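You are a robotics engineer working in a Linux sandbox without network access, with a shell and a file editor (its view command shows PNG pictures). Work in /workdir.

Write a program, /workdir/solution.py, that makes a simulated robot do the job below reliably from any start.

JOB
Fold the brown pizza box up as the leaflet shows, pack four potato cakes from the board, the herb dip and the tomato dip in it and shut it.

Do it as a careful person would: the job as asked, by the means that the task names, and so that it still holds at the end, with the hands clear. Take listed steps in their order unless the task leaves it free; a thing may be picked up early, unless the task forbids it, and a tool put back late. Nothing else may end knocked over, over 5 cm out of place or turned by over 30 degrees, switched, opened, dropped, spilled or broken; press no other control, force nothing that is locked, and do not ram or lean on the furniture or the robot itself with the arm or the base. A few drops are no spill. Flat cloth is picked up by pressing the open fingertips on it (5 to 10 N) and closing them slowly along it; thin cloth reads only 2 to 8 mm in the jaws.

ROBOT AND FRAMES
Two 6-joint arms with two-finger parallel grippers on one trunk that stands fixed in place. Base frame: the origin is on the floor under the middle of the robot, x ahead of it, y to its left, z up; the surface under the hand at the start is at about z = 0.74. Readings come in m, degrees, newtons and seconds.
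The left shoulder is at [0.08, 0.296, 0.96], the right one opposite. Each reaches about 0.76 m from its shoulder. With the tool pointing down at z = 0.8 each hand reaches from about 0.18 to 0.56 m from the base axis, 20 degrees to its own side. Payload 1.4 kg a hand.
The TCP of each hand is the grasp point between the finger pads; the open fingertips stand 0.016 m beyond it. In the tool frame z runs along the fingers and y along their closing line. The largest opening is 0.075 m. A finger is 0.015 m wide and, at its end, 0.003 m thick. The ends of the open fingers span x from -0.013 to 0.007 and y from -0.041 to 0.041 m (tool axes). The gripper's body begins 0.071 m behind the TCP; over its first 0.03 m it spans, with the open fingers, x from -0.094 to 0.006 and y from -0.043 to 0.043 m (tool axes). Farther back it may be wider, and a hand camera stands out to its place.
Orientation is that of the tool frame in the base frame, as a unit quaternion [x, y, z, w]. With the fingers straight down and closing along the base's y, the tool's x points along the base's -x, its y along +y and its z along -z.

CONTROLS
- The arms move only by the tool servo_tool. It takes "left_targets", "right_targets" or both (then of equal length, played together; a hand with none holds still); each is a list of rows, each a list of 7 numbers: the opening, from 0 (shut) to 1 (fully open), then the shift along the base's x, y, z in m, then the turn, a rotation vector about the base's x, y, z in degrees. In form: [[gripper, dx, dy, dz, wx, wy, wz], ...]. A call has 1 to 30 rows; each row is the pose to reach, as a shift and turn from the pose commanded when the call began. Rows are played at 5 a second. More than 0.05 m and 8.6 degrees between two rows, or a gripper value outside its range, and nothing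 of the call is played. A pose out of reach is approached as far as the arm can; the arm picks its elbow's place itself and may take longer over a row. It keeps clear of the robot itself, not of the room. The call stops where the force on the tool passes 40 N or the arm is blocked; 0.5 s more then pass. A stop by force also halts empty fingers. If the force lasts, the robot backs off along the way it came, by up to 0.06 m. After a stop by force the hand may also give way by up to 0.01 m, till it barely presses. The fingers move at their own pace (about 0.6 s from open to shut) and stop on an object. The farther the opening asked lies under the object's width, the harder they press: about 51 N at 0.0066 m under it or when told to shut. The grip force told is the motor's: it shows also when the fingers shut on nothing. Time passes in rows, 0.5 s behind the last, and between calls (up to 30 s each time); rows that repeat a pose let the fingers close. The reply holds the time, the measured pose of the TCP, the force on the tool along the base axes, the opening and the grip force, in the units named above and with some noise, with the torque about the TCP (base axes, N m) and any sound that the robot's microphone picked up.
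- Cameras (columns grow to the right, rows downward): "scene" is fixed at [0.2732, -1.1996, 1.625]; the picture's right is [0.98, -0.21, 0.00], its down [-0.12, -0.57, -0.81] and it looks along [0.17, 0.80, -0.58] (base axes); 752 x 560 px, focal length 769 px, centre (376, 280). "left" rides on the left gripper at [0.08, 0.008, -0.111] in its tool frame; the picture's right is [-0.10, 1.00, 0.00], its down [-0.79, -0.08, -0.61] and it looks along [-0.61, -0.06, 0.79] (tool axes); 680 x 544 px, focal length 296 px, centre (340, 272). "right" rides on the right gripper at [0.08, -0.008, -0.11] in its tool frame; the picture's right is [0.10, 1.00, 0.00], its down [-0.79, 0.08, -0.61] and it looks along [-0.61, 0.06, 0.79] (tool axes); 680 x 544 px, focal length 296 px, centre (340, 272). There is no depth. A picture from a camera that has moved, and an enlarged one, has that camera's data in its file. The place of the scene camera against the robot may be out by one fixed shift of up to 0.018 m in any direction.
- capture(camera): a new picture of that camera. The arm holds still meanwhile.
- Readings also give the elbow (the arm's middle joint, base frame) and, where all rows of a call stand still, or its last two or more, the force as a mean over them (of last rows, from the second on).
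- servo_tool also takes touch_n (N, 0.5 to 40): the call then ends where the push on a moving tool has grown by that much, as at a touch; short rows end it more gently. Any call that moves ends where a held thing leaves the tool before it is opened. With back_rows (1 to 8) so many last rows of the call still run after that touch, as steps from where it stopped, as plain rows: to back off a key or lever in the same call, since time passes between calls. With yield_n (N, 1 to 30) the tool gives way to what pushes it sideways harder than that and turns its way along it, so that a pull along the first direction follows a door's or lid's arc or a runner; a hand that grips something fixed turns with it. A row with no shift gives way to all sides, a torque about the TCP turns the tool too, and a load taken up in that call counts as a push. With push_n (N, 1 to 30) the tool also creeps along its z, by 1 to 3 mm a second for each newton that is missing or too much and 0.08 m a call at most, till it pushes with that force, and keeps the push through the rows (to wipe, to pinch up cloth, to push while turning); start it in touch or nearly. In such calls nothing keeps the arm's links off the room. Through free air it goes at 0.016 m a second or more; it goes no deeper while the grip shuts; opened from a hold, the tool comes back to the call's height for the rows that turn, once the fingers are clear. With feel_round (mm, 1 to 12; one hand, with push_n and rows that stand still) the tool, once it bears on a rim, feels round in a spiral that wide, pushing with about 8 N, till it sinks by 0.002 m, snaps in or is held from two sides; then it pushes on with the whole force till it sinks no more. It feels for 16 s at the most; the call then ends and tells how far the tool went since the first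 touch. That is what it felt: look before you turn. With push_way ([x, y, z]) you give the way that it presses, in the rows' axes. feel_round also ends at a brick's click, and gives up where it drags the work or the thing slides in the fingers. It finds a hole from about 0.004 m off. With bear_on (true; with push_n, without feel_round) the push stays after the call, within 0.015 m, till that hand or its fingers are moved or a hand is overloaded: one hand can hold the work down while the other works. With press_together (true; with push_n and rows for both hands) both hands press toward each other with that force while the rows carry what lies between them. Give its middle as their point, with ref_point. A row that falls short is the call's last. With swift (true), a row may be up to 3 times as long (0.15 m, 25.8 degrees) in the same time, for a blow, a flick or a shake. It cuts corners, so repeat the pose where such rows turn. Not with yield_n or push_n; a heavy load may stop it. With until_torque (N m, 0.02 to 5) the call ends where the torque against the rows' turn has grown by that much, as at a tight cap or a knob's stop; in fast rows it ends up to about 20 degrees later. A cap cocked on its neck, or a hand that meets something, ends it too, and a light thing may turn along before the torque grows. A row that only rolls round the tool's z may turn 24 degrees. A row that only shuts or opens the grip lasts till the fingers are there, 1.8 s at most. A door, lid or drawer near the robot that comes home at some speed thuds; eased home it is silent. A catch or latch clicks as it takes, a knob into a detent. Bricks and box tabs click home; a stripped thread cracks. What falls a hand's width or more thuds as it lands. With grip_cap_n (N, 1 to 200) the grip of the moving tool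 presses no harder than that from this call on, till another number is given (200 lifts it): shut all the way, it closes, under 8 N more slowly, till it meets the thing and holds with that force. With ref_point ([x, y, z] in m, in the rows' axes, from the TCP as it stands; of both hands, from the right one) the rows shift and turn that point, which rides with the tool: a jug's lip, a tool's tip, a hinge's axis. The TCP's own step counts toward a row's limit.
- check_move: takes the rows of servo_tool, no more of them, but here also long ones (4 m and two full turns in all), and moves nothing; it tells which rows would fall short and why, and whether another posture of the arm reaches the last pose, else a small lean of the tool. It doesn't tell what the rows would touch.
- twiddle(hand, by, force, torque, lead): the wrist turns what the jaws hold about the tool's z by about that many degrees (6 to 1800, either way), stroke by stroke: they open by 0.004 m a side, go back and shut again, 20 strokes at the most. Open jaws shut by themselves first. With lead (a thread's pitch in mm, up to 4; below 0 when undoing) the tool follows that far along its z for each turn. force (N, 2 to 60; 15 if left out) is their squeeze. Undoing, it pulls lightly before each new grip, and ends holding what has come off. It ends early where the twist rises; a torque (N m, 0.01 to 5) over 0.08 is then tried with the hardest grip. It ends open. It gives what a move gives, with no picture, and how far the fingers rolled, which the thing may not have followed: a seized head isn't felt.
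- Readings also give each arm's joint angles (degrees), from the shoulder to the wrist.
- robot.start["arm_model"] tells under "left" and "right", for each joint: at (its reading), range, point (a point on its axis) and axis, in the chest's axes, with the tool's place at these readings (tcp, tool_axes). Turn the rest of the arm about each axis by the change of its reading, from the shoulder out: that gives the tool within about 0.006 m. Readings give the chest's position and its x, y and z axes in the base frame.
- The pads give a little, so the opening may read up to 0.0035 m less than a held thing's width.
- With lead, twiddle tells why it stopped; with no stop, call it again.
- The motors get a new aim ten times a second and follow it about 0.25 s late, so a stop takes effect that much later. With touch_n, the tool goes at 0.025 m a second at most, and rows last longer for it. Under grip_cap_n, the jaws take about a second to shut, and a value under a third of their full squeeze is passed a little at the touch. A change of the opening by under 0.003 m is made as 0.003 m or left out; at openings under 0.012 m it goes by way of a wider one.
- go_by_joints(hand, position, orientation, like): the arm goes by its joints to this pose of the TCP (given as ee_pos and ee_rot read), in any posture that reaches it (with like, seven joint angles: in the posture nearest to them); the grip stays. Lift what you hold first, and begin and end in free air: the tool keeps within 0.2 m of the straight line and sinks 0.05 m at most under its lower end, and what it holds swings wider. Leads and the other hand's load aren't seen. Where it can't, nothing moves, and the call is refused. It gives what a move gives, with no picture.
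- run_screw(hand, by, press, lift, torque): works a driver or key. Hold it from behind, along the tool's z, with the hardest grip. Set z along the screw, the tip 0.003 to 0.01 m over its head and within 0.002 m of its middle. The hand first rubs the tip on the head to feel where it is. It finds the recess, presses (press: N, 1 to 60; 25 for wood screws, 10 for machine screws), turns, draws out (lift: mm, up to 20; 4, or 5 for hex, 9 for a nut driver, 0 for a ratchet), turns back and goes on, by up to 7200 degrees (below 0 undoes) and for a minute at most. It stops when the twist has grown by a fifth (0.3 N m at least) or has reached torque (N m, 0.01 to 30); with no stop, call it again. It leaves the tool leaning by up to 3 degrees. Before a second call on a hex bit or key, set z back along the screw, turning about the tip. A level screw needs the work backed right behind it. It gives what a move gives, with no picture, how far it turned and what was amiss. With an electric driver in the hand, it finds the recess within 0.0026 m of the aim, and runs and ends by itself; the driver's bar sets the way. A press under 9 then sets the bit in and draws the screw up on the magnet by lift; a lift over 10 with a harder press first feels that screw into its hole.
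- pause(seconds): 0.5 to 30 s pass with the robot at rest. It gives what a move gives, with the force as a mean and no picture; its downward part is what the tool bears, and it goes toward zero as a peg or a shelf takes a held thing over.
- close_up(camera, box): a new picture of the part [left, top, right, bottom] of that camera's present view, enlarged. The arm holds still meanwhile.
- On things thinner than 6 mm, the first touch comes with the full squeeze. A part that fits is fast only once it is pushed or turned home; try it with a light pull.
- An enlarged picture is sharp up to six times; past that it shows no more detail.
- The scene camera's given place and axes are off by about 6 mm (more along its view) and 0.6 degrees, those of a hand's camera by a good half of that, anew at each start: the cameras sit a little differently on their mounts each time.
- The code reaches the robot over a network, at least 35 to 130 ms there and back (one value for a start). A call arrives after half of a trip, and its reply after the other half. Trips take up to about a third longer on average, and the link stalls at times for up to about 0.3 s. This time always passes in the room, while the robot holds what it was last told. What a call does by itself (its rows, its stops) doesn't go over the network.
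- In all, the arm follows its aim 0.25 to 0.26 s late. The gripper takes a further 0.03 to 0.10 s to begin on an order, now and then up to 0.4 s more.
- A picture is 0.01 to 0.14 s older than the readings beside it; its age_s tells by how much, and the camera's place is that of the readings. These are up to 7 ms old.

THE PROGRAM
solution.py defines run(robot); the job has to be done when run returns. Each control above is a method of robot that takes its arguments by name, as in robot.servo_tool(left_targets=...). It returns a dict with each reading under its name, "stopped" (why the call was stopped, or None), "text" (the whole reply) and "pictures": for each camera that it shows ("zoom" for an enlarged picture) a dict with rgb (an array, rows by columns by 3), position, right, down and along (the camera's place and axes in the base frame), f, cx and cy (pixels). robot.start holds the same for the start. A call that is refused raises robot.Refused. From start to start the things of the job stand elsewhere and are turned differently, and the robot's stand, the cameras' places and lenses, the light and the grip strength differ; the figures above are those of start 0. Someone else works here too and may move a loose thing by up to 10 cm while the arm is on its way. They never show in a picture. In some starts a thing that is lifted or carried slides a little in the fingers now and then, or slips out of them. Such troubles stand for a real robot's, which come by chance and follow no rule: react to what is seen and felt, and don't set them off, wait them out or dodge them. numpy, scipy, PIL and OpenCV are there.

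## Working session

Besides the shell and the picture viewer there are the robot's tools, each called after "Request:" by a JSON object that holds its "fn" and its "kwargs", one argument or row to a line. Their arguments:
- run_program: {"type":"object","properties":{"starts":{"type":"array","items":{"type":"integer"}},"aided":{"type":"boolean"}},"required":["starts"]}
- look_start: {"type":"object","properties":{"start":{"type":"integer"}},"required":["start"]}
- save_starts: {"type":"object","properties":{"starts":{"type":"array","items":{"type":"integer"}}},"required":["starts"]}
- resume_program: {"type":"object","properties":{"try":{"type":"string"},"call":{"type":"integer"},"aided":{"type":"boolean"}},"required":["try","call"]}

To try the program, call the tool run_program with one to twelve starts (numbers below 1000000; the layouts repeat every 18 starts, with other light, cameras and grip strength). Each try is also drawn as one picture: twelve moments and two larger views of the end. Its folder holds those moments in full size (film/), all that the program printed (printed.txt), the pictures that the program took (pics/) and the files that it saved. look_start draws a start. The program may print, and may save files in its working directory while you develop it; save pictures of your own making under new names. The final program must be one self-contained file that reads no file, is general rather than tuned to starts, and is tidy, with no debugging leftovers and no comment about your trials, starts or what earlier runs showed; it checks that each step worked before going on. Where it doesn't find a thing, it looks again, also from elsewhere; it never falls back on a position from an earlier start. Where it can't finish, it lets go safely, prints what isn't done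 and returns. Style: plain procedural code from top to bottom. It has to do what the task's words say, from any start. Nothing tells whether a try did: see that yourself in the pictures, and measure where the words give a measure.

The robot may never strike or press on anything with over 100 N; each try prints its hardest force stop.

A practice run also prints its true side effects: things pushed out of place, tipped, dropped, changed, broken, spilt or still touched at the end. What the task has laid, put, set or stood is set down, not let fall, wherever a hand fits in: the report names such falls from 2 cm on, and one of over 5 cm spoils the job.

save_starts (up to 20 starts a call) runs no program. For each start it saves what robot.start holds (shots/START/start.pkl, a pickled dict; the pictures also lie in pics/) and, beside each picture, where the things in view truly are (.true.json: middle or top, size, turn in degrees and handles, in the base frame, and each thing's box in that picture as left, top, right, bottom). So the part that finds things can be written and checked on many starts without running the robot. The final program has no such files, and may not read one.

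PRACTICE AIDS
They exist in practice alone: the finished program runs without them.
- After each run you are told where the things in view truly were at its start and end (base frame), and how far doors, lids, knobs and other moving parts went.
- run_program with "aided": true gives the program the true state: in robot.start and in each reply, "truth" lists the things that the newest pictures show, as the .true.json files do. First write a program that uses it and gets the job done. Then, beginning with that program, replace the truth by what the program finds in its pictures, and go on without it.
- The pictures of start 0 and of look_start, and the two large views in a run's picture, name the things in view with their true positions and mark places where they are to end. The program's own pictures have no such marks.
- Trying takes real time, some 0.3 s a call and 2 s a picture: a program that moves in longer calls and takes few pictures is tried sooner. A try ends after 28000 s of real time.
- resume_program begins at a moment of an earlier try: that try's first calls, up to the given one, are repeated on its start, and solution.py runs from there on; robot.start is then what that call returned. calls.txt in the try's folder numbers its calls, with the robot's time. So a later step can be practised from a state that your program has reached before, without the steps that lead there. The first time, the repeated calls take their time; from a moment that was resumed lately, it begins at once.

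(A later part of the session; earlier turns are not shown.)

```bash
cd /workdir && cat look.py fold.py
```

```text
# ---------------------------------------------------------------- looking round

DOWN = tool(-UP, np.array([0, 1., 0]))
PARKED = {'left': np.array([.3, .36, .94]), 'right': np.array([.24, -.55, .94])}
# Fingertip x, y, z, then the bearing that the fingers lean towards, their lean and the hand's roll.
SURVEY = {
    'left': [(.42, .15, .86, -90, 20, 0), (.34, -.05, .86, -45, 40, -45), (.3, -.12, .88, -90, 40, 45), (.38, -.15, .88, 0, 40, -45),
             (.34, -.05, .86, 0, 40, -135), (.42, -.08, .88, -90, 20, -135), (.34, 0, .87, -135, 40, -90), (.36, .1, .88, 0, 0, -70),
             (.47, .1, .88, -20, 10, 0), (.42, .12, .86, -45, 40, -45)],
    'right': [(.38, -.5, .86, 90, 20, -45), (.38, -.5, .88, 45, 40, 45), (.4, -.4, .86, -45, 30, 90), (.3, -.15, .9, -45, 40, 135), (.4, -.2, .87, 0, 0, 70),
              (.38, -.35, .86, 180, 20, 0), (.4, -.3, .86, 0, 30, -45), (.32, -.08, .86, 0, 0, -45), (.38, -.2, .87, 90, 35, -90)]}


def posture(bearing, tilt, roll):
    return rot(np.cross(rot(UP, bearing)[:, 0], UP), tilt) @ rot(UP, roll) @ DOWN


def on_box(x, y, z=0):
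    return W.box.c + W.box.B @ [x, y, z]


def upright(h, point, roll=0, easy=.44):
    """The hand rolled so far from the arm's own direction, and upright unless it has to lean forward to reach the point."""
    offset = (point - W.arm[h].foot)[:2]
    return posture(heading(offset), np.clip((np.linalg.norm(offset) - easy) / .0035, 0, 38), heading(offset) + roll)


def rise(h, height):
    """Lift the hand till both fingertips are this far above the table, leaning it outward if the wrist needs that."""
    a = W.arm[h]
    lowest = min((a.p + a.R @ tip(a.g, finger))[2] for finger in (-1, 1))
    if lowest < TABLE + height - .005:
        goal = a.p + a.R @ tip() + UP * (TABLE + height - lowest)
        turns = (rot(np.cross(goal - a.foot, UP), outward) @ a.R for outward in range(0, 60, 4))
        move(h, way(goal, next((R for R in turns if room(h, goal, R) > 1), a.R), push=0 * UP))


def park(h):
    if np.linalg.norm(W.arm[h].p - PARKED[h]) > .05:
        rise(h, .1)
        travel(h, PARKED[h], posture(0, 0, -50 if h == 'right' else 0), 0)


def look_down(h, over, facing, height=.13):
    """A view from about above this point, the camera facing that way."""
    foot = W.arm[h].foot * [1, 1, 0]
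    offset = (over + facing * .08 - foot) * [1, 1, 0]
    point = foot + unit(offset) * np.clip(np.linalg.norm(offset), .22, .52) + UP * (TABLE + height)
    rise(h, .08)
    travel(h, point, upright(h, point, np.clip(wrap(heading(facing) - heading(offset)), -108, 108), .42), 0)
    return develop(take_view(h))


def observe(y=0, worked=(), h='right', far=False):
    """Look at the box from two sides, about this far along it, and update its pose and the worked creases' angles."""
    expected = W.box
    for distance, turn, height, lost in ((.04, 9, .13, False), (.15, 39, .15, False), (.15, 39, .13, False), (.06, 15, .18, True), (.15, 39, .14, False))[far:]:
        if lost:
            for hand in HANDS:
                park(hand)
            W.box = search([develop(take_view('scene'))], expected, .25, np.arange(-150, 151, 5))
        way_on = 1 if y > .1 or h == 'left' else -1
        stations = [(on_box(0, y - .12 * way_on), W.box.B[:, 1] * way_on), (on_box(.09, y), -W.box.B[:, 0])]
        stations.sort(key=lambda station: station[1] @ W.arm[h].R[:, 0])
        found = fit_box([look_down(h, *station, height) for station in stations], W.box, worked, distance, turn)
        W.box = reshaped(found.box, {**W.box.angle, **found.angles})
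        seen(found, found.angles)  #DEV
        if found.sure:
            return
    raise Failed('the box is not seen in the shape it should have')


def survey():
    """Look at the flat blank from all round: this calibrates the arms and finds the blank and the table's edge."""
    for attempt in range(3):
        views = []
        for h in HANDS:
            park(h)
        before = take_view('scene')
        for h in HANDS:
            for x, y, z, *turn in SURVEY[h]:
                travel(h, np.array([x, y, z]), posture(*turn), 0)
                views.append(take_view(h))
            park(h)
        after = take_view('scene')
        W.gain = {camera: table_colour([v for v in views + [after] if v.camera == camera]) for camera in (*HANDS, 'scene')}
        rough = search([develop(v) for v in views], new_box(.47, -.2, 180), .2, np.arange(-75, 76, 5))
        first, last = (search([develop(v)], rough, .14, np.arange(-30, 31, 2)) for v in (before, after))
        undisturbed = np.linalg.norm(first.c - last.c) < .009 and abs(first.yaw - last.yaw) < 3
        W.box = calibrate(views, rough) if undisturbed else None
        if W.box:
            W.edge = table_edge(views)
            return
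    raise Failed('the flat box is not found')


# ---------------------------------------------------------------- moving the box about

def reach_over(h, point, R, opening, ref=None, height=.085):
    a = W.arm[h]
    if np.linalg.norm(a.p - point) > .1 or a.R[:, 1] @ R[:, 1] < .8:
        rise(h, min(.1, point[2] + height - TABLE))
        travel(h, point + UP * height, R, opening / .075, ref)


def make_way():
    """Take the right hand aside, by whichever way is free, if it is close to the left one."""
    a = W.arm['right']
    for shift in ((.03, -.13, .01), (.04, -.04, .04), (0, -.13, .06), (-.03, -.13, .01), (0, 0, .08), (0, -.13, 0)):
        if np.linalg.norm(a.p - W.arm['left'].p) < .19:
            with suppress(Hitch):
                rise('right', .08)
                move('right', way(a.p + a.R @ tip() + shift))


def let_go():
    """Open and lift the hands; the left opens wide while the front wall is loose, since that springs after the fingers."""
    for h in HANDS[::-1] * 3:
        with suppress(Hitch):
            if W.arm[h].p[2] < TABLE + .11:
                trim(h, 0)
                move(h, way(g=min(1, width(h) / .075 + (.3 if W.latched or h == 'right' else 1)), push=0 * UP, n=4))
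                rise(h, .12)
        make_way()


def try_to(step, *args):
    """Carry out a step; after a hitch, free the hands so that it can be tried anew."""
    try:
        step(*args)
        return True
    except Hitch as hitch:
        print('HITCH', step.__name__, str(hitch)[:150])  #DEV
        let_go()
        return False


def radius(h, point):
    return np.linalg.norm((point - W.arm[h].foot)[:2])


def drag(start, end, press=8):
    """Press the shut fingertips on the card and draw it along."""
    h = min(HANDS, key=lambda h: max(radius(h, start), radius(h, end)) + .08 * (h == 'left'))
    park(HANDS[h == 'left'])
    R = upright(h, max(start, end, key=lambda p: radius(h, p)))
    reach_over(h, start, R, 0)
    move(h, way(start + UP * .015, R, 0), way(n=1), way(start + UP * .003, n=2), way(push=-press * UP, n=3))
    landed = fingertip(h)
    move(h, way(end + UP * .003, push=-press * UP + .4 * press * unit(end - start), step=.012), way(n=2))
    end = end + (end - start - fingertip(h) + landed) * [1, 1, 0]
    move(h, way(end + UP * .003, n=2), way(n=2), way(push=0 * UP, n=3), way(end + UP * .08))
    if h == 'left':
        park(h)


def swing(goal):
    """Turn the flat blank by drawing the end that is farther off to its place; the other end stays about where it is."""
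    def path(spot):
        return on_box(*spot), goal.c + goal.B @ [*spot, 0]

    front, lid = (abs(np.subtract(*path((0, y)))[0]) for y in (-.15, .35))
    spots = [(.075, -.13), (0, -.13), (-.075, -.13)] if front > lid else [(.115, .3), (.06, .372), (0, .372), (-.06, .372), (-.115, .3)]
    drag(*next((p for p in map(path, spots) if min(p[0][0], p[1][0]) > max(W.edge + .02, .28)), path(spots[-1])))


def carry(goal):
    """Take the box by its near side and slide it to the goal."""
    h, grip = 'right', np.array([.0965 + .03 / np.tan(np.radians(W.box.angle['near side'])), .02, .03])
    start, end = on_box(*grip), goal.c + goal.B @ grip
    R = max((easier(h, start, hand_turn(W.box.B[:, 0], 1, slant, 0)) for slant in (0, 25, -25)), key=lambda R: min(2, room(h, start, R)))
    reach_over(h, start, R, .05, height=.06)
    move(h, way(start + UP * .04, R, .6), way(start), way(n=1), way(g=0, n=6), grip_cap_n=35)
    move(h, way(start + UP * .004), way(end + UP * .004, goal.B @ W.box.B.T @ R, step=.015, turn=4), way(end, n=2))
    move(h, way(g=.5, n=3), way(end + UP * .05))


def place_box(x, y, along=0, slack=.015):
    park('left')
    for attempt in range(9):
        askew = wrap(181 - W.box.yaw)
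        goal, square = new_box(x, y, W.box.yaw + np.clip(askew, -50, 50)), abs(askew) < 4
        if square and np.linalg.norm(goal.c - W.box.c) < slack + .002 * attempt:
            return
        if W.box.angle['near side'] > 70:
            try_to(carry, goal)
        elif square:
            try_to(drag, on_box(0, .06), on_box(0, .06) + goal.c - W.box.c)
        else:
            try_to(swing, goal)
        W.box = new_box(*goal.c[:2], goal.yaw, W.box.angle) if square or W.box.angle['near side'] > 70 else W.box
        observe(along, far=not square)
    raise Failed('the box cannot be brought to its working place')


# ---------------------------------------------------------------- creasing flaps

# Where along its crease a flap is worked, its length, and the hand's tilt for lifting it and for folding it over.
FLAPS = {'inner wall': (0, .0502, 48, 0), 'near side': (.04, .0511, 42, 33), 'far side': (.04, .0511, 55, 38),
         'near wing': (.25, .04, 42, 33), 'far wing': (.25, .04, 48, 38), 'flap': (0, .041, 48, 38)}


def hand_turn(out, roll, slant, tilt):
    """The hand astride a crease: closing across it, slanted along it, tilted about it with the fingers pointing out."""
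    return rot(np.cross(out, UP), tilt) @ tool(-UP, roll * out) @ rot([0, 1, 0], -slant)


def best_roll(h, point, out, tilts):
    return max((1, -1), key=lambda roll: min(room(h, point, hand_turn(out, roll, 0, tilt)) for tilt in tilts))


def stance(name):
    """How the right hand stands to a flap, tilting no farther than the arm allows."""
    _, pivot, out, _ = PANELS[name]
    along, length, tilt, steep = FLAPS[name]
    crease, out = on_box(pivot[0], pivot[1] + along), W.box.B @ [*out, 0]
    roll = best_roll('right', crease, out, (0, 25))
    if name == 'flap':
        crease = crease + hand_turn(out, roll, 0, 0)[:, 0] * .04
    most = lambda wish, inside: next((t for t in range(wish, 20, -2) if room('right', crease - out * inside, hand_turn(out, roll, 0, t)) > 4), 20)
    radial = unit((crease - W.arm['right'].foot) * [1, 1, 0]) @ out
    return Bag(crease=crease, out=out, roll=roll, length=length, angle=max(0, W.box.angle[name]), tilt=most(tilt, .012), steep=most(steep, .06),
               radial=radial, inward=-out * (1 - .3 * max(radial, 0)))


def lift_stroke(s, dip, most, inside=.012, press=20):
    """One fingertip holds the card down inside the crease; the other catches the flap's edge, and the hand rocks back, bending it so far at most."""
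    h, tilt, height = 'right', s.tilt, s.length * np.sin(np.radians(s.angle))
    narrowest = max(0, inside * np.cos(np.radians(tilt)) + s.length * np.cos(np.radians(most - tilt)))

    def pose(tilt, w=None, **k):
        b = np.radians(max(tilt, 0))
        t = b + np.arcsin(min(1, (height + inside * np.sin(b)) / s.length))
        w = w or inside * np.cos(b) + s.length * np.cos(t - b)
        return way(s.crease + s.out * (shift - inside) + UP * .003, hand_turn(s.out, s.roll, 0, tilt), ref=tip(w / .075, -s.roll), **k)

    shift = .002 * s.radial
    opening = min(.075, inside + s.length * np.cos(np.radians(s.angle)) + .012)
    start = pose(-dip, opening)
    reach_over(h, start.at, start.R, opening, start.ref)
    move(h, way(start.at + UP * .01, start.R, opening / .075, ref=start.ref), way(n=3), pose(-dip, opening, n=2), way(push=-press * UP, n=5), way(n=1),
         pose(-dip, g=narrowest / .075, push=-press * UP + 3 * s.inward, lever=s.out * opening / 2, n=3), way(n=3), grip_cap_n=12)
    rp(f'close{tilt}', h)  #DEV
    move(h, *[pose(b, push=-np.interp(b, (24, 42), (press, 13)) * UP + np.interp(b, (24, 42), (3, 1)) * s.inward) for b in np.arange(0, tilt + 1, 3)], way(n=1))
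    rp('rot', h)  #DEV
    p, R = true_pose(h)
    shift = (p + R @ tip(width(h) / .075, -s.roll) - s.crease) @ s.out + inside - .002
    end = pose(-dip, opening)
    move(h, pose(tilt, opening, g=opening / .075, push=-4 * UP, n=4), way(end.at + UP * .012, push=0 * UP, ref=end.ref, n=2), way(end.at + UP * .02, end.R, ref=end.ref))


def straddle(s, inside, angle):
    """Tilt and opening of a hand whose inner fingertip stands inside the crease while its outer finger holds the flap at this angle."""
    t = np.radians(angle)
    if angle < 90 + s.steep:
        b = np.radians(np.interp(angle, (55, 80 + s.steep), (3, s.steep)))
        return np.degrees(b), min(.075, (inside + s.length * np.cos(t)) * np.cos(b) + (s.length * np.sin(t) - .003) * np.sin(b) + .0015 * np.sin(t - b))
    b = np.radians(s.steep)
    r = np.interp(angle, (90 + s.steep, 170), (inside * np.sin(b) + .003 * np.cos(b), min(s.length - .009, inside - .01)))
    across, up = inside + r * np.cos(t) + .0015 * np.sin(t), r * np.sin(t) - .0015 * np.cos(t) - .003
    return np.degrees(np.arctan2(up, across)), np.hypot(across, up)


def fold_over(s, inside, goal):
    """With one fingertip pressed on the card inside the crease, draw the raised flap over to the goal and let it spring back."""
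    def pose(tilt, w, lift=0, drawn=0, **k):
        point = s.crease + s.out * (shift - inside - drawn) + UP * (.003 + .003 * np.sin(np.radians(tilt)) + lift)
        return way(point, hand_turn(s.out, s.roll, 0, tilt), w / .075, ref=tip(w / .075, -s.roll), **k)

    h, shift, press = 'right', .005 * s.radial, 15 + 3 * max(s.radial, 0)
    start = pose(3, .075, .06)
    reach_over(h, start.at, start.R, .075, start.ref, .03)
    move(h, start, way(n=4), grip_cap_n=30)
    for attempt in range(3):
        move(h, pose(3, .075, .008), way(n=2), pose(3, .075, n=2), pose(3, .075, push=-press * UP, n=4), way(n=1))
        p, R = true_pose(h)
        landed = (s.crease - p - R @ tip(1, -s.roll)) @ s.out
        if abs(landed - inside) < .003 or attempt == 2:
            break
        move(h, pose(3, .075, push=0 * UP, n=3), pose(3, .075, .01))
        shift += landed - inside
    drawn = lambda a: np.interp(a, (90, 150), (0, .006 * (s.radial < .5)))
    bent = lambda a: pose(*straddle(s, landed, a), drawn=drawn(a), push=-press * UP + np.interp(a, (s.angle, 110, 145, 170), (1.5, 4, 4, 2)) * s.inward, turn=6.5)
    easing = [pose(*straddle(s, landed, a), drawn=drawn(goal), push=-np.interp(a, (90, goal), (8, press)) * UP, turn=6.5) for a in np.linspace(goal, 90, 7)[1:]]
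    rp('pressed', h)  #DEV
    move(h, *map(bent, np.arange(85, min(s.angle, 84), -5)[::-1]))
    rp('half', h)  #DEV
    move(h, *map(bent, np.linspace(85, goal, 11)[1:]), way(n=14), *easing)
    rp('eased', h)  #DEV
    move(h, pose(5, .075, drawn=drawn(goal), push=-5 * UP, n=2), pose(3, .075, .005, drawn(goal), push=0 * UP, n=2), pose(3, .075, .07, drawn(goal)))


def turn_over(s, goal=147):
    """Pinch the raised flap from above, turn it far over about its crease, hold it there and bring it back to square."""
    def pose(angle, shift=0, **k):
        a = np.radians(angle)
        return way(s.crease + UP * HALF + .014 * (s.out * np.cos(a) + UP * np.sin(a)) + shift, hand_turn(s.out, s.roll, 0, angle - 90), **k)

    h, leaning = 'right', s.length * np.cos(np.radians(s.angle))
    start = pose(90, s.out * leaning / 2)
    reach_over(h, start.at, start.R, leaning + .03, height=.06)
    move(h, way(start.at + UP * .05, start.R, (leaning + .03) / .075), start, way(n=2), way(g=.15, n=3), pose(90, g=0, n=3), way(push=-2 * UP, n=2), grip_cap_n=40)
    rp('pinched', h)  #DEV
    move(h, *[pose(a, push=-5 * UP) for a in np.linspace(90, goal, 13)], way(n=12))
    rp('over', h)  #DEV
    move(h, way(n=30))
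    rp('held', h)  #DEV
    move(h, *[pose(a, push=0 * UP) for a in np.linspace(goal, 90, 13)], way(g=.4, n=3), way(pose(90).at + UP * .06))
    W.box.angle.update({'far front ear': -13, 'far back ear': -13})  # the floor has splayed them


def x_for(name, overhang=0):
    """Where the box's middle has to be for this crease to be in easy reach, and to overhang the table by no more than so much."""
    return max(.385, W.edge + .055) if 'far' in name else max(.405, W.edge + .097 - overhang)


def raise_flap(name, y, goal, least):
    """Work a flap, with the box at this y, till it stays at the goal angle by itself."""
    is_side, along, folds, smooth = 'side' in name, {'inner wall': -.19, 'flap': .37}.get(name, .25 * ('wing' in name)), 0, True
    dips = [2.5, 4, 3.2, 5, 1.5]
    for attempt in range(16):
        if W.box.angle[name] >= goal or folds >= 3 and W.box.angle[name] >= least:
            return
        lifting = W.box.angle[name] < (40 if is_side else 55)
        place_box(x_for(name, 0 if lifting and name != 'flap' else .035), y, along, .015 if smooth else .006)
        s = stance(name)
        if lifting:
            smooth = try_to(lift_stroke, s, dips[0], 103 if name == 'flap' else 180)
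            W.box.angle[name] += 15
        else:
            inside = min(.057 if is_side else .052, .066 - s.length * np.cos(np.radians(s.angle)))
            smooth = try_to(turn_over, s) if name == 'far side' else try_to(fold_over, s, inside, (158 if is_side else 168) if inside > .037 else 137)
            W.box.angle[name], folds = goal, folds + 1
        observe(along, [name])
        if W.box.angle[name] < min(s.angle, 15) + 5:
            dips = dips[1:] + dips[:1]
    if W.box.angle[name] < least:
        raise Failed(f'the {name} does not stay up')


def bend_ear(name, goal=166):
    """Pinch the ear from above, swing it far in about its crease and bring it back to square."""
    h, side, end = 'right', (1 if 'near' in name else -1), (1 if 'back' in name else -1)
    B, begin, hinge = W.box.B, np.clip(W.box.angle[name], -20, 90), on_box(side * .0965, end * .0985, .036)
    leaning = B[:, 0] * side * .043 * np.cos(np.radians(W.box.angle[PANELS[name][0]]))

    def pose(turn, roll, shift=0, **k):
        Q = rot(UP * side * end, turn)
        return way(hinge + Q @ B @ [0, end * .043, 0] + shift, rot(UP * side * end, max(turn, 5)) @ tool(-UP, roll * B[:, 0]), turn=8, **k)

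    roll = max((1, -1), key=lambda r: min(room(h, pose(a, r).at, pose(a, r).R) for a in (begin, goal / 2, goal)))
    start = pose(begin, roll, leaning)
    reach_over(h, start.at, start.R, .045, start.ref, .05)
    move(h, way(start.at + UP * .04, start.R, .6), start, way(n=2), way(g=.1, n=2), pose(begin, roll, g=0, n=3), way(n=2), grip_cap_n=35)
    lever = lambda a: on_box(side * .0965, 0) - pose(a, roll).at
    move(h, *[pose(a, roll, push=-3.5 * UP, lever=lever(a)) for a in [*np.arange(goal, begin, -7.5)[::-1], *[goal] * 6]])
    rp('bent', h)  #DEV
    move(h, *[pose(a, roll, push=0 * UP) for a in np.linspace(goal, 90, 11)[1:]], way(g=.3, n=3), way(pose(90, roll).at + UP * .05))


def fold_ear(name, y):
    side = PANELS[name][0]
    for attempt in range(5):
        if W.box.angle[name] > 70:
            return
        if W.box.angle[side] < 77 and all(W.box.angle[ear] < 30 for ear in NAMES if PANELS[ear][0] == side):
            raise_flap(side, y, 80.5, 74)
        place_box(x_for(name), y)
        try_to(bend_ear, name)
        W.box.angle[name] = 86
        observe(.11 if 'back' in name else -.11, [name])
    raise Failed(f'the {name} does not stay in')
```

```bash
cd /workdir && cat lid.py front.py
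```

```text
# ---------------------------------------------------------------- the lid

def pull_lid():
    """Pinch the lid's near wing and draw the lid up, far enough for its end to stay off the table."""
    def pose(wall, lid, **k):
        a, t = np.radians([wall, wall + lid])
        point = on_box(.092, .1015 + .0535 * np.cos(a) + .075 * np.cos(t) - .02 * np.sin(t), HALF + .0535 * np.sin(a) + .075 * np.sin(t) + .02 * np.cos(t))
        return way(point, rot(across, (wall + lid) * .65 - 15) @ R, **k)

    h, across = 'right', W.box.B[:, 0]
    R = easier(h, on_box(.092, .23, .02), tool(-UP, across))
    start = pose(W.box.angle['back wall'], W.box.angle['lid'])
    reach_over(h, start.at, start.R, .04, height=.08)
    move(h, way(start.at + UP * .04, start.R, .5), start, way(n=1), way(g=0, n=6), grip_cap_n=30)
    rp('pinch', h)  #DEV
    move(h, *[pose(a, min(a * .5, 8 + a * .22), push=rot(across, a) @ UP * np.interp(a, (0, 17, 60), (0, 2, 3.5))) for a in np.linspace(W.box.angle['back wall'], 42, 10)], way(n=3))
    rp('pulled', h)  #DEV
    move(h, *[pose(a, a * .2, push=0 * UP) for a in np.linspace(42, 21, 4)], way(g=.5, n=3), way(pose(21, 0).at + UP * .12))
    W.box.angle['back wall'] = 10


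def behind_lid(y, z, tilt, ahead=0, down=0):
    """The right hand's shut fingertips at this place of the box's middle plane, pointing to its front and pushing ahead and down."""
    back, point = W.box.B[:, 1], on_box(0, y, z)
    slant = 25 if tilt > 30 else np.interp(W.box.c[0], (.33, .37), (13, 25))
    turns = [rot(back, slant) @ hand_turn(-back, 1, 0, t) for t in range(tilt, 8, -2)]
    return way(point, next((R for R in turns if room('right', point, R) > 2), turns[-1]), 0, -ahead * back - down * UP, step=.012)


def sweep(*path):
    move('right', *[behind_lid(*stage) for stage in path], way(n=1))
    rp('sweep', 'right')  #DEV


def get_behind_lid():
    """Bring the right hand round the lid's end and push the lid up till the back wall is nearly upright."""
    a = np.radians(W.box.angle['back wall'])
    end, z = .1015 + .2455 * np.cos(a), np.clip(.2455 * np.sin(a) - .05, .024, .08)
    start = behind_lid(min(.42, end + .11), .19, 20)
    travel('right', start.at, start.R, 0)
    if W.box.angle['back wall'] < 65:
        sweep((end + .08, z + .03, 35), (end + .04, z, 50), (end - .02, z, 55), (max(.18, end - .07), .09, 55, 1))
    sweep((.17, .09, 55, 2))


def lift_lid():
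    """While the left hand holds the box down, the right creases the back wall upright."""
    hold_down('left', on_box(0, 0), 10)
    if W.box.angle['back wall'] < 12:
        pull_lid()
        rise('right', .16)
    get_behind_lid()
    sweep((.12, .09, 55, 3), *[(.1, .09, 55, 3)] * 8)
    sweep((.2, .1, 55), (.36, .1, 40), (.42, .16, 20))
    move('left', way(push=0 * UP, n=3), way(on_box(0, -.03, .11)))


def raise_lid(x, y):
    for attempt in range(3):
        place_box(x, y, .1, .008)
        try_to(lift_lid)
        observe(0, ['lid'], 'left')
        if W.box.angle['back wall'] > 20:
            return park('right')
    raise Failed('the back wall does not stay up')


def fork(y, z, tilt, w, ahead=0, up=0):
    """The left hand astride the front wall, its inner fingertip at this place of the box's middle plane."""
    slant = np.clip((radius('left', on_box(0, -.08)) - .44) / .004, 0, 25)
    return front_pose((-.1015 - y, z - HALF), tilt, w, (-ahead, up), 0, slant)


def pinch_front():
    """Take the front wall in the left hand, and set the box back by as much as shutting it will push it towards the board."""
    move('left', fork(-.078, .034, 0, .04), way(n=1), way(g=0, n=5), grip_cap_n=35)
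    rp('pinch', 'left')  #DEV
    if not .006 < width('left') < .02:
        raise Hitch('the front wall is not between the fingers')
    a, before = W.arm['left'], fingertip('left')
    move('left', way(a.p + a.R @ tip() + W.box.B[:, 1] * .022, step=.006), way(n=2))
    W.box.c = W.box.c + (fingertip('left') - before) * [1, 1, 0]


def close_lid():
    """The right hand brings the lid down; the left steadies the front wall, then leads the flap in behind it like a shoehorn."""
    half_shut = W.box.angle['lid'] > 25
    start = fork(-.15, .11, 30, .04) if half_shut else fork(-.078, .11, 0, .04)
    reach_over('left', start.at, start.R, .04, start.ref, .01)
    move('left', start, way(n=2))
    if half_shut:
        move('left', fork(-.103, .075, 45, .04))
    else:
        pinch_front()
    get_behind_lid()
    sweep((.15, .1, 55, 2), (.1, .11, 55, 2), (.068, .105, 50, 2, 1))
    move('left', *[fork(-.083, .037, 0, .03), fork(-.083, .044, 30, .035)] * (not half_shut), fork(-.083, .047, 55, .04), way(n=1))
    rp('fork', 'left')  #DEV
    sweep((.035, .103, 40, 1, 1), (0, .094, 30, 0, 1))
    move('left', fork(-.085, .045, 42, .035, 1), way(n=1), fork(-.087, .043, 30, .035, 1), way(n=1), fork(-.0885, .042, 20, .035, 1), way(n=1))
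    rp('steep', 'left')  #DEV
    sweep((-.02, .094, 30, 0, 4), (-.02, .085, 30, 0, 7), (-.02, .075, 30, 0, 10))
    move('left', fork(-.103, .075, 20, .035, -1, 2), fork(-.15, .11, 30, .035))
    press_lid()


def press_lid():
    start = behind_lid(-.02, .075, 25)
    reach_over('right', start.at, start.R, 0, height=.06)
    sweep(*[(-.02, .056, 25, 0, 10)] * 6)
    sweep((-.02, .056, 25), (-.02, .08, 25), (.05, .14, 35), (.2, .15, 35))


def shut_lid():
    closed = 0
    for attempt in range(5):
        if closed > 165:
            park('left')
        try_to(press_lid if closed > 165 else close_lid)
        observe(-.16, ['lid'], 'left')
        closed = W.box.angle['back wall'] + W.box.angle['lid']
        if closed > 175:
            return
    raise Failed('the lid does not stay shut')


# ---------------------------------------------------------------- the front wall

FRONT = ['front wall', 'wall top', 'inner wall']
# Stages of the roll: the front wall's angle, the inner wall's angle to it, how far out on it the fingertip bears, the hand's tilt and the jaws' spare width.
ROLL = [(64, 30, .035, 50, .03), (78, 40, .032, 52, .025), (82, 60, .037, 52, .01), (84, 72, .037, 44, .006), (85, 84, .033, 36, .005), (85, 96, .032, 28, .004),
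        (86, 108, .032, 20, .004), (87, 120, .035, 12, .004), (88, 132, .039, 6, .004), (89, 146, .04, 2, .003), (90, 160, .039, 0, .002)]


def hold_down(h, spot, press):
    R = easier(h, spot, hand_turn(W.box.B[:, 1] * (1 if h == 'left' else -1), 1, 0, 22))
    reach_over(h, spot, R, .002, height=.1)
    move(h, way(spot + UP * .015, R, 0), way(n=1), way(spot + UP * .003, n=2), way(push=-press * UP, n=4))


def front_pose(point, tilt, w=0, push=(0, 0), x=.055, slant=22):
    """The left hand with its inner fingertip at this point (outward, up) from the front crease."""
    out = -W.box.B[:, 1]
    return way(on_box(x, -.1015 - point[0], HALF + point[1]), hand_turn(out, 1, slant, -tilt), w / .075, push[0] * out + push[1] * UP, ref=tip(w / .075, -1), step=.012)


def along_and_off(angle):
    """Directions (outward, up) along a panel that is raised so far, and away from its outer face."""
    a = np.radians(angle)
    return np.array([np.cos(a), np.sin(a)]), np.array([np.sin(a), -np.cos(a)])


def roll_pose(wall, curl, reach, tilt, spare, gap=0, press=0):
    """The left hand with its inner fingertip on the inner wall, or a gap off it, and the outer one behind the front wall."""
    (front, behind), (top, _), (inner, off) = map(along_and_off, wall + np.array([0, np.interp(curl, (0, 125, 180), (0, 22, 60)), curl]))
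    point = .051 * front + .0069 * top + reach * inner + off * (HALF + .003 * max(0, np.cos(np.radians(tilt - wall - curl))))
    w = np.clip((HALF - point @ behind) / np.sin(np.radians(wall + tilt)) + spare, 0, .068)
    return front_pose(point + gap * off, tilt, w, press * (inner * .7 * (115 < curl < 150) - off))


def scoop_front():
    """While the right hand holds the box down, the left lifts the front wall by the inner wall, then gets under it and stands it up."""
    def pose(angle, press):
        along, off = along_and_off(angle)
        return front_pose(.04 * along + .004 * off, 45, push=-press * off)

    start, curl = front_pose((.122, .01), 42), W.box.angle['wall top'] + W.box.angle['inner wall']
    hold_down('right', on_box(.035, .025), 15)
    reach_over('left', start.at, start.R, 0, start.ref, .08)
    move('left', start, way(n=2), front_pose((.09, .012), 42, push=(-1, .5)), grip_cap_n=40)
    if W.box.angle['front wall'] < 15:
        for wall in (12, 25, 38, 50):
            move('left', roll_pose(wall, max(48, curl + 18), .025, 45, -.1, press=3.5), way(n=1))
            rp(f'lift{wall} e{sq((W.box.B.T@(true_pose("left")[0]-W.arm["left"].p)*1000).round().astype(int))}', 'left')  #DEV
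            trim('left', .6)
        trim('left', 0)
        move('left', roll_pose(25, curl, .03, 45, -.1), front_pose((.1, .03), 42), front_pose((.085, .006), 42))
    move('left', front_pose((.065, .005), 43, push=(-.5, 0)), way(n=1), front_pose((.04, .006), 45, push=(-1, 0)), way(n=1))
    rp('under', 'left')  #DEV
    if (fingertip('left') - on_box(0, -.1015)) @ W.box.B[:, 1] < -.049:
        raise Hitch('the fingers did not get under the front wall')
    for angle in (30, 50, 68, 80, 87, 87):
        move('left', pose(angle, 4), way(n=1))
        rp(f'scoop{angle} e{sq((W.box.B.T@(true_pose("left")[0]-W.arm["left"].p)*1000).round().astype(int))}', 'left')  #DEV
        trim('left', .6)
    trim('left', 0)
    move('left', pose(65, 1), pose(45, 0), front_pose((.06, .03), 45), front_pose((.085, .05), 45), front_pose((.11, .11), 45))


def stand_front(wall):
    """Push the front wall upright with the outer finger, so that an inner wall that is curled already passes over the ears."""
    def pose(angle, gap=0, back=0, press=0):
        tilt = np.interp(angle, (55, 85), (50, 40))
        (along, off), (across, behind) = along_and_off(angle), along_and_off(180 - tilt)
        return front_pose(.036 * along + (.002 + gap) * off + .075 * across + back * behind, tilt, .075, -press * off)

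    start = pose(wall, .008, .05)
    reach_over('left', start.at, start.R, .075, start.ref, .04)
    move('left', start, way(n=2), pose(wall, .006), grip_cap_n=40)
    for angle in (65, 76, 85):
        move('left', pose(angle, press=3), way(n=1))
        rp(f'stand{angle}', 'left')  #DEV
        trim('left', .6)


def roll_front():
    """The left hand rolls the inner wall over the ears and pinches it to the front wall; the right holds the box, then presses the rim."""
    wall, curl = W.box.angle['front wall'], min(88, W.box.angle['wall top'] + W.box.angle['inner wall'])
    stages = [(w, max(c, curl + 4), *rest) for w, c, *rest in ROLL if (c > 90 if curl > 65 else w > min(wall, 80))]
    hold_down('right', on_box(.035, .025), 15)
    if curl > 65:
        stand_front(wall)
    else:
        start = roll_pose(wall, curl, .036, 50, .04, .018)
        reach_over('left', start.at, start.R, start.g * .075, start.ref, .06)
        move('left', start, way(n=2), grip_cap_n=40)
    for stage in stages:
        move('left', roll_pose(*stage, press=np.clip(1.5 + (stage[1] - curl) / 14, 0, 6)), way(n=1))
        if stage[1]>60: rp(f'roll{stage[:2]} e{sq((W.box.B.T@(true_pose("left")[0]-W.arm["left"].p)*1000).round().astype(int))}', 'left')  #DEV
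        if stage[1] < 150:
            trim('left', .6)
    trim('left', 0)
    move('left', front_pose((-.003, .021), 0, 0, (0, -3)), way(n=16), grip_cap_n=35)
    rp('pinch', 'left')  #DEV
    if not .005 < width('left') < .02:
        raise Hitch('the inner wall is caught')
    find_rim(-.075)
    press_rim(-.075)


def find_rim(x):
    """Bring the right hand over the pinched wall and find its rim anew, as the box has given way a little."""
    h, inward = 'right', W.box.B[:, 1]
    R = max((tool(lean(-inward, 18), roll * W.box.B[:, 0]) for roll in (1, -1)), key=lambda R: R[:, 0] @ inward)
    move(h, way(push=0 * UP, n=3), way(W.arm[h].p + UP * .07))
    travel(h, on_box(x, -.085, .105), R, 0)
    pinched = reshaped(W.box, {**dict.fromkeys(NAMES[1:7], 88), **dict(zip(FRONT, (90, 60, 120)))})
    found = fit([develop(take_view(h))], pinched, [.001, .003], np.r_[.008, .008, 3, [1.5] * 14], (20, 10, 5, 2.5))
    W.box = reshaped(found.box, W.box.angle)
    seen(found, ())  #DEV


def press_rim(x):
    """The right hand presses the tabs on the floor; the left, closing, slides them over their slots and, opening, lets them sink in."""
    h, clicks, spot = 'right', W.clicks, on_box(x, -.096, .058)
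    move(h, way(spot + UP * .015), way(n=2))
    for press in (23, 26, 28, 30):
        move('left', way(g=.015 / .075, n=4))
        rp('opened', 'left')  #DEV
        move(h, way(spot, n=2), way(push=-5 * UP, n=2), way(push=-press * UP, n=3), way(n=2))
        rp('p15', h)  #DEV
        move('left', way(g=0, n=8), grip_cap_n=35)
        rp('closed', 'left')  #DEV
        with suppress(Hitch):
            move(h, way(push=-(press + 3) * UP, n=2), way(n=1))
        rp('more', h)  #DEV
        move('left', way(g=.015 / .075, n=6))
        rp('opened', 'left')  #DEV
        move(h, way(push=0 * UP, n=5), way(spot + UP * .008))
        rp('off', h)  #DEV
        if W.clicks > clicks:
            break
    make_way()
    move('left', way(g=1, n=6))


def raise_front(x, y):
    for attempt in range(5):
        if W.box.angle['front wall'] > 34 - 2 * attempt:
            return
        place_box(x, y, -.1)
        try_to(scoop_front)
        W.box.angle['front wall'] = 45
        park('left')
        observe(-.13, FRONT[::2])
    raise Failed('the front wall does not stay up')


def latch_front(x, y):
    """Roll the inner wall in till the front wall stands by itself, which it does only with the tabs in their slots."""
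    for attempt in range(5):
        if W.box.angle['front wall'] > 82:
            W.box.angle.update({**dict.fromkeys(NAMES[1:7], 89), **dict(zip(FRONT, (90, 80, 100)))})
            W.latched = True
            return
        place_box(x, y, -.1, .01)
        clicks = W.clicks
        try_to(roll_front)
        W.box.angle.update(zip(FRONT, (90, 80, 100) if W.clicks > clicks else (50, 25, 70)))
        park('left')
        observe(-.1, FRONT[:1] if W.clicks > clicks else FRONT)
    raise Failed('the front wall does not click home')
```

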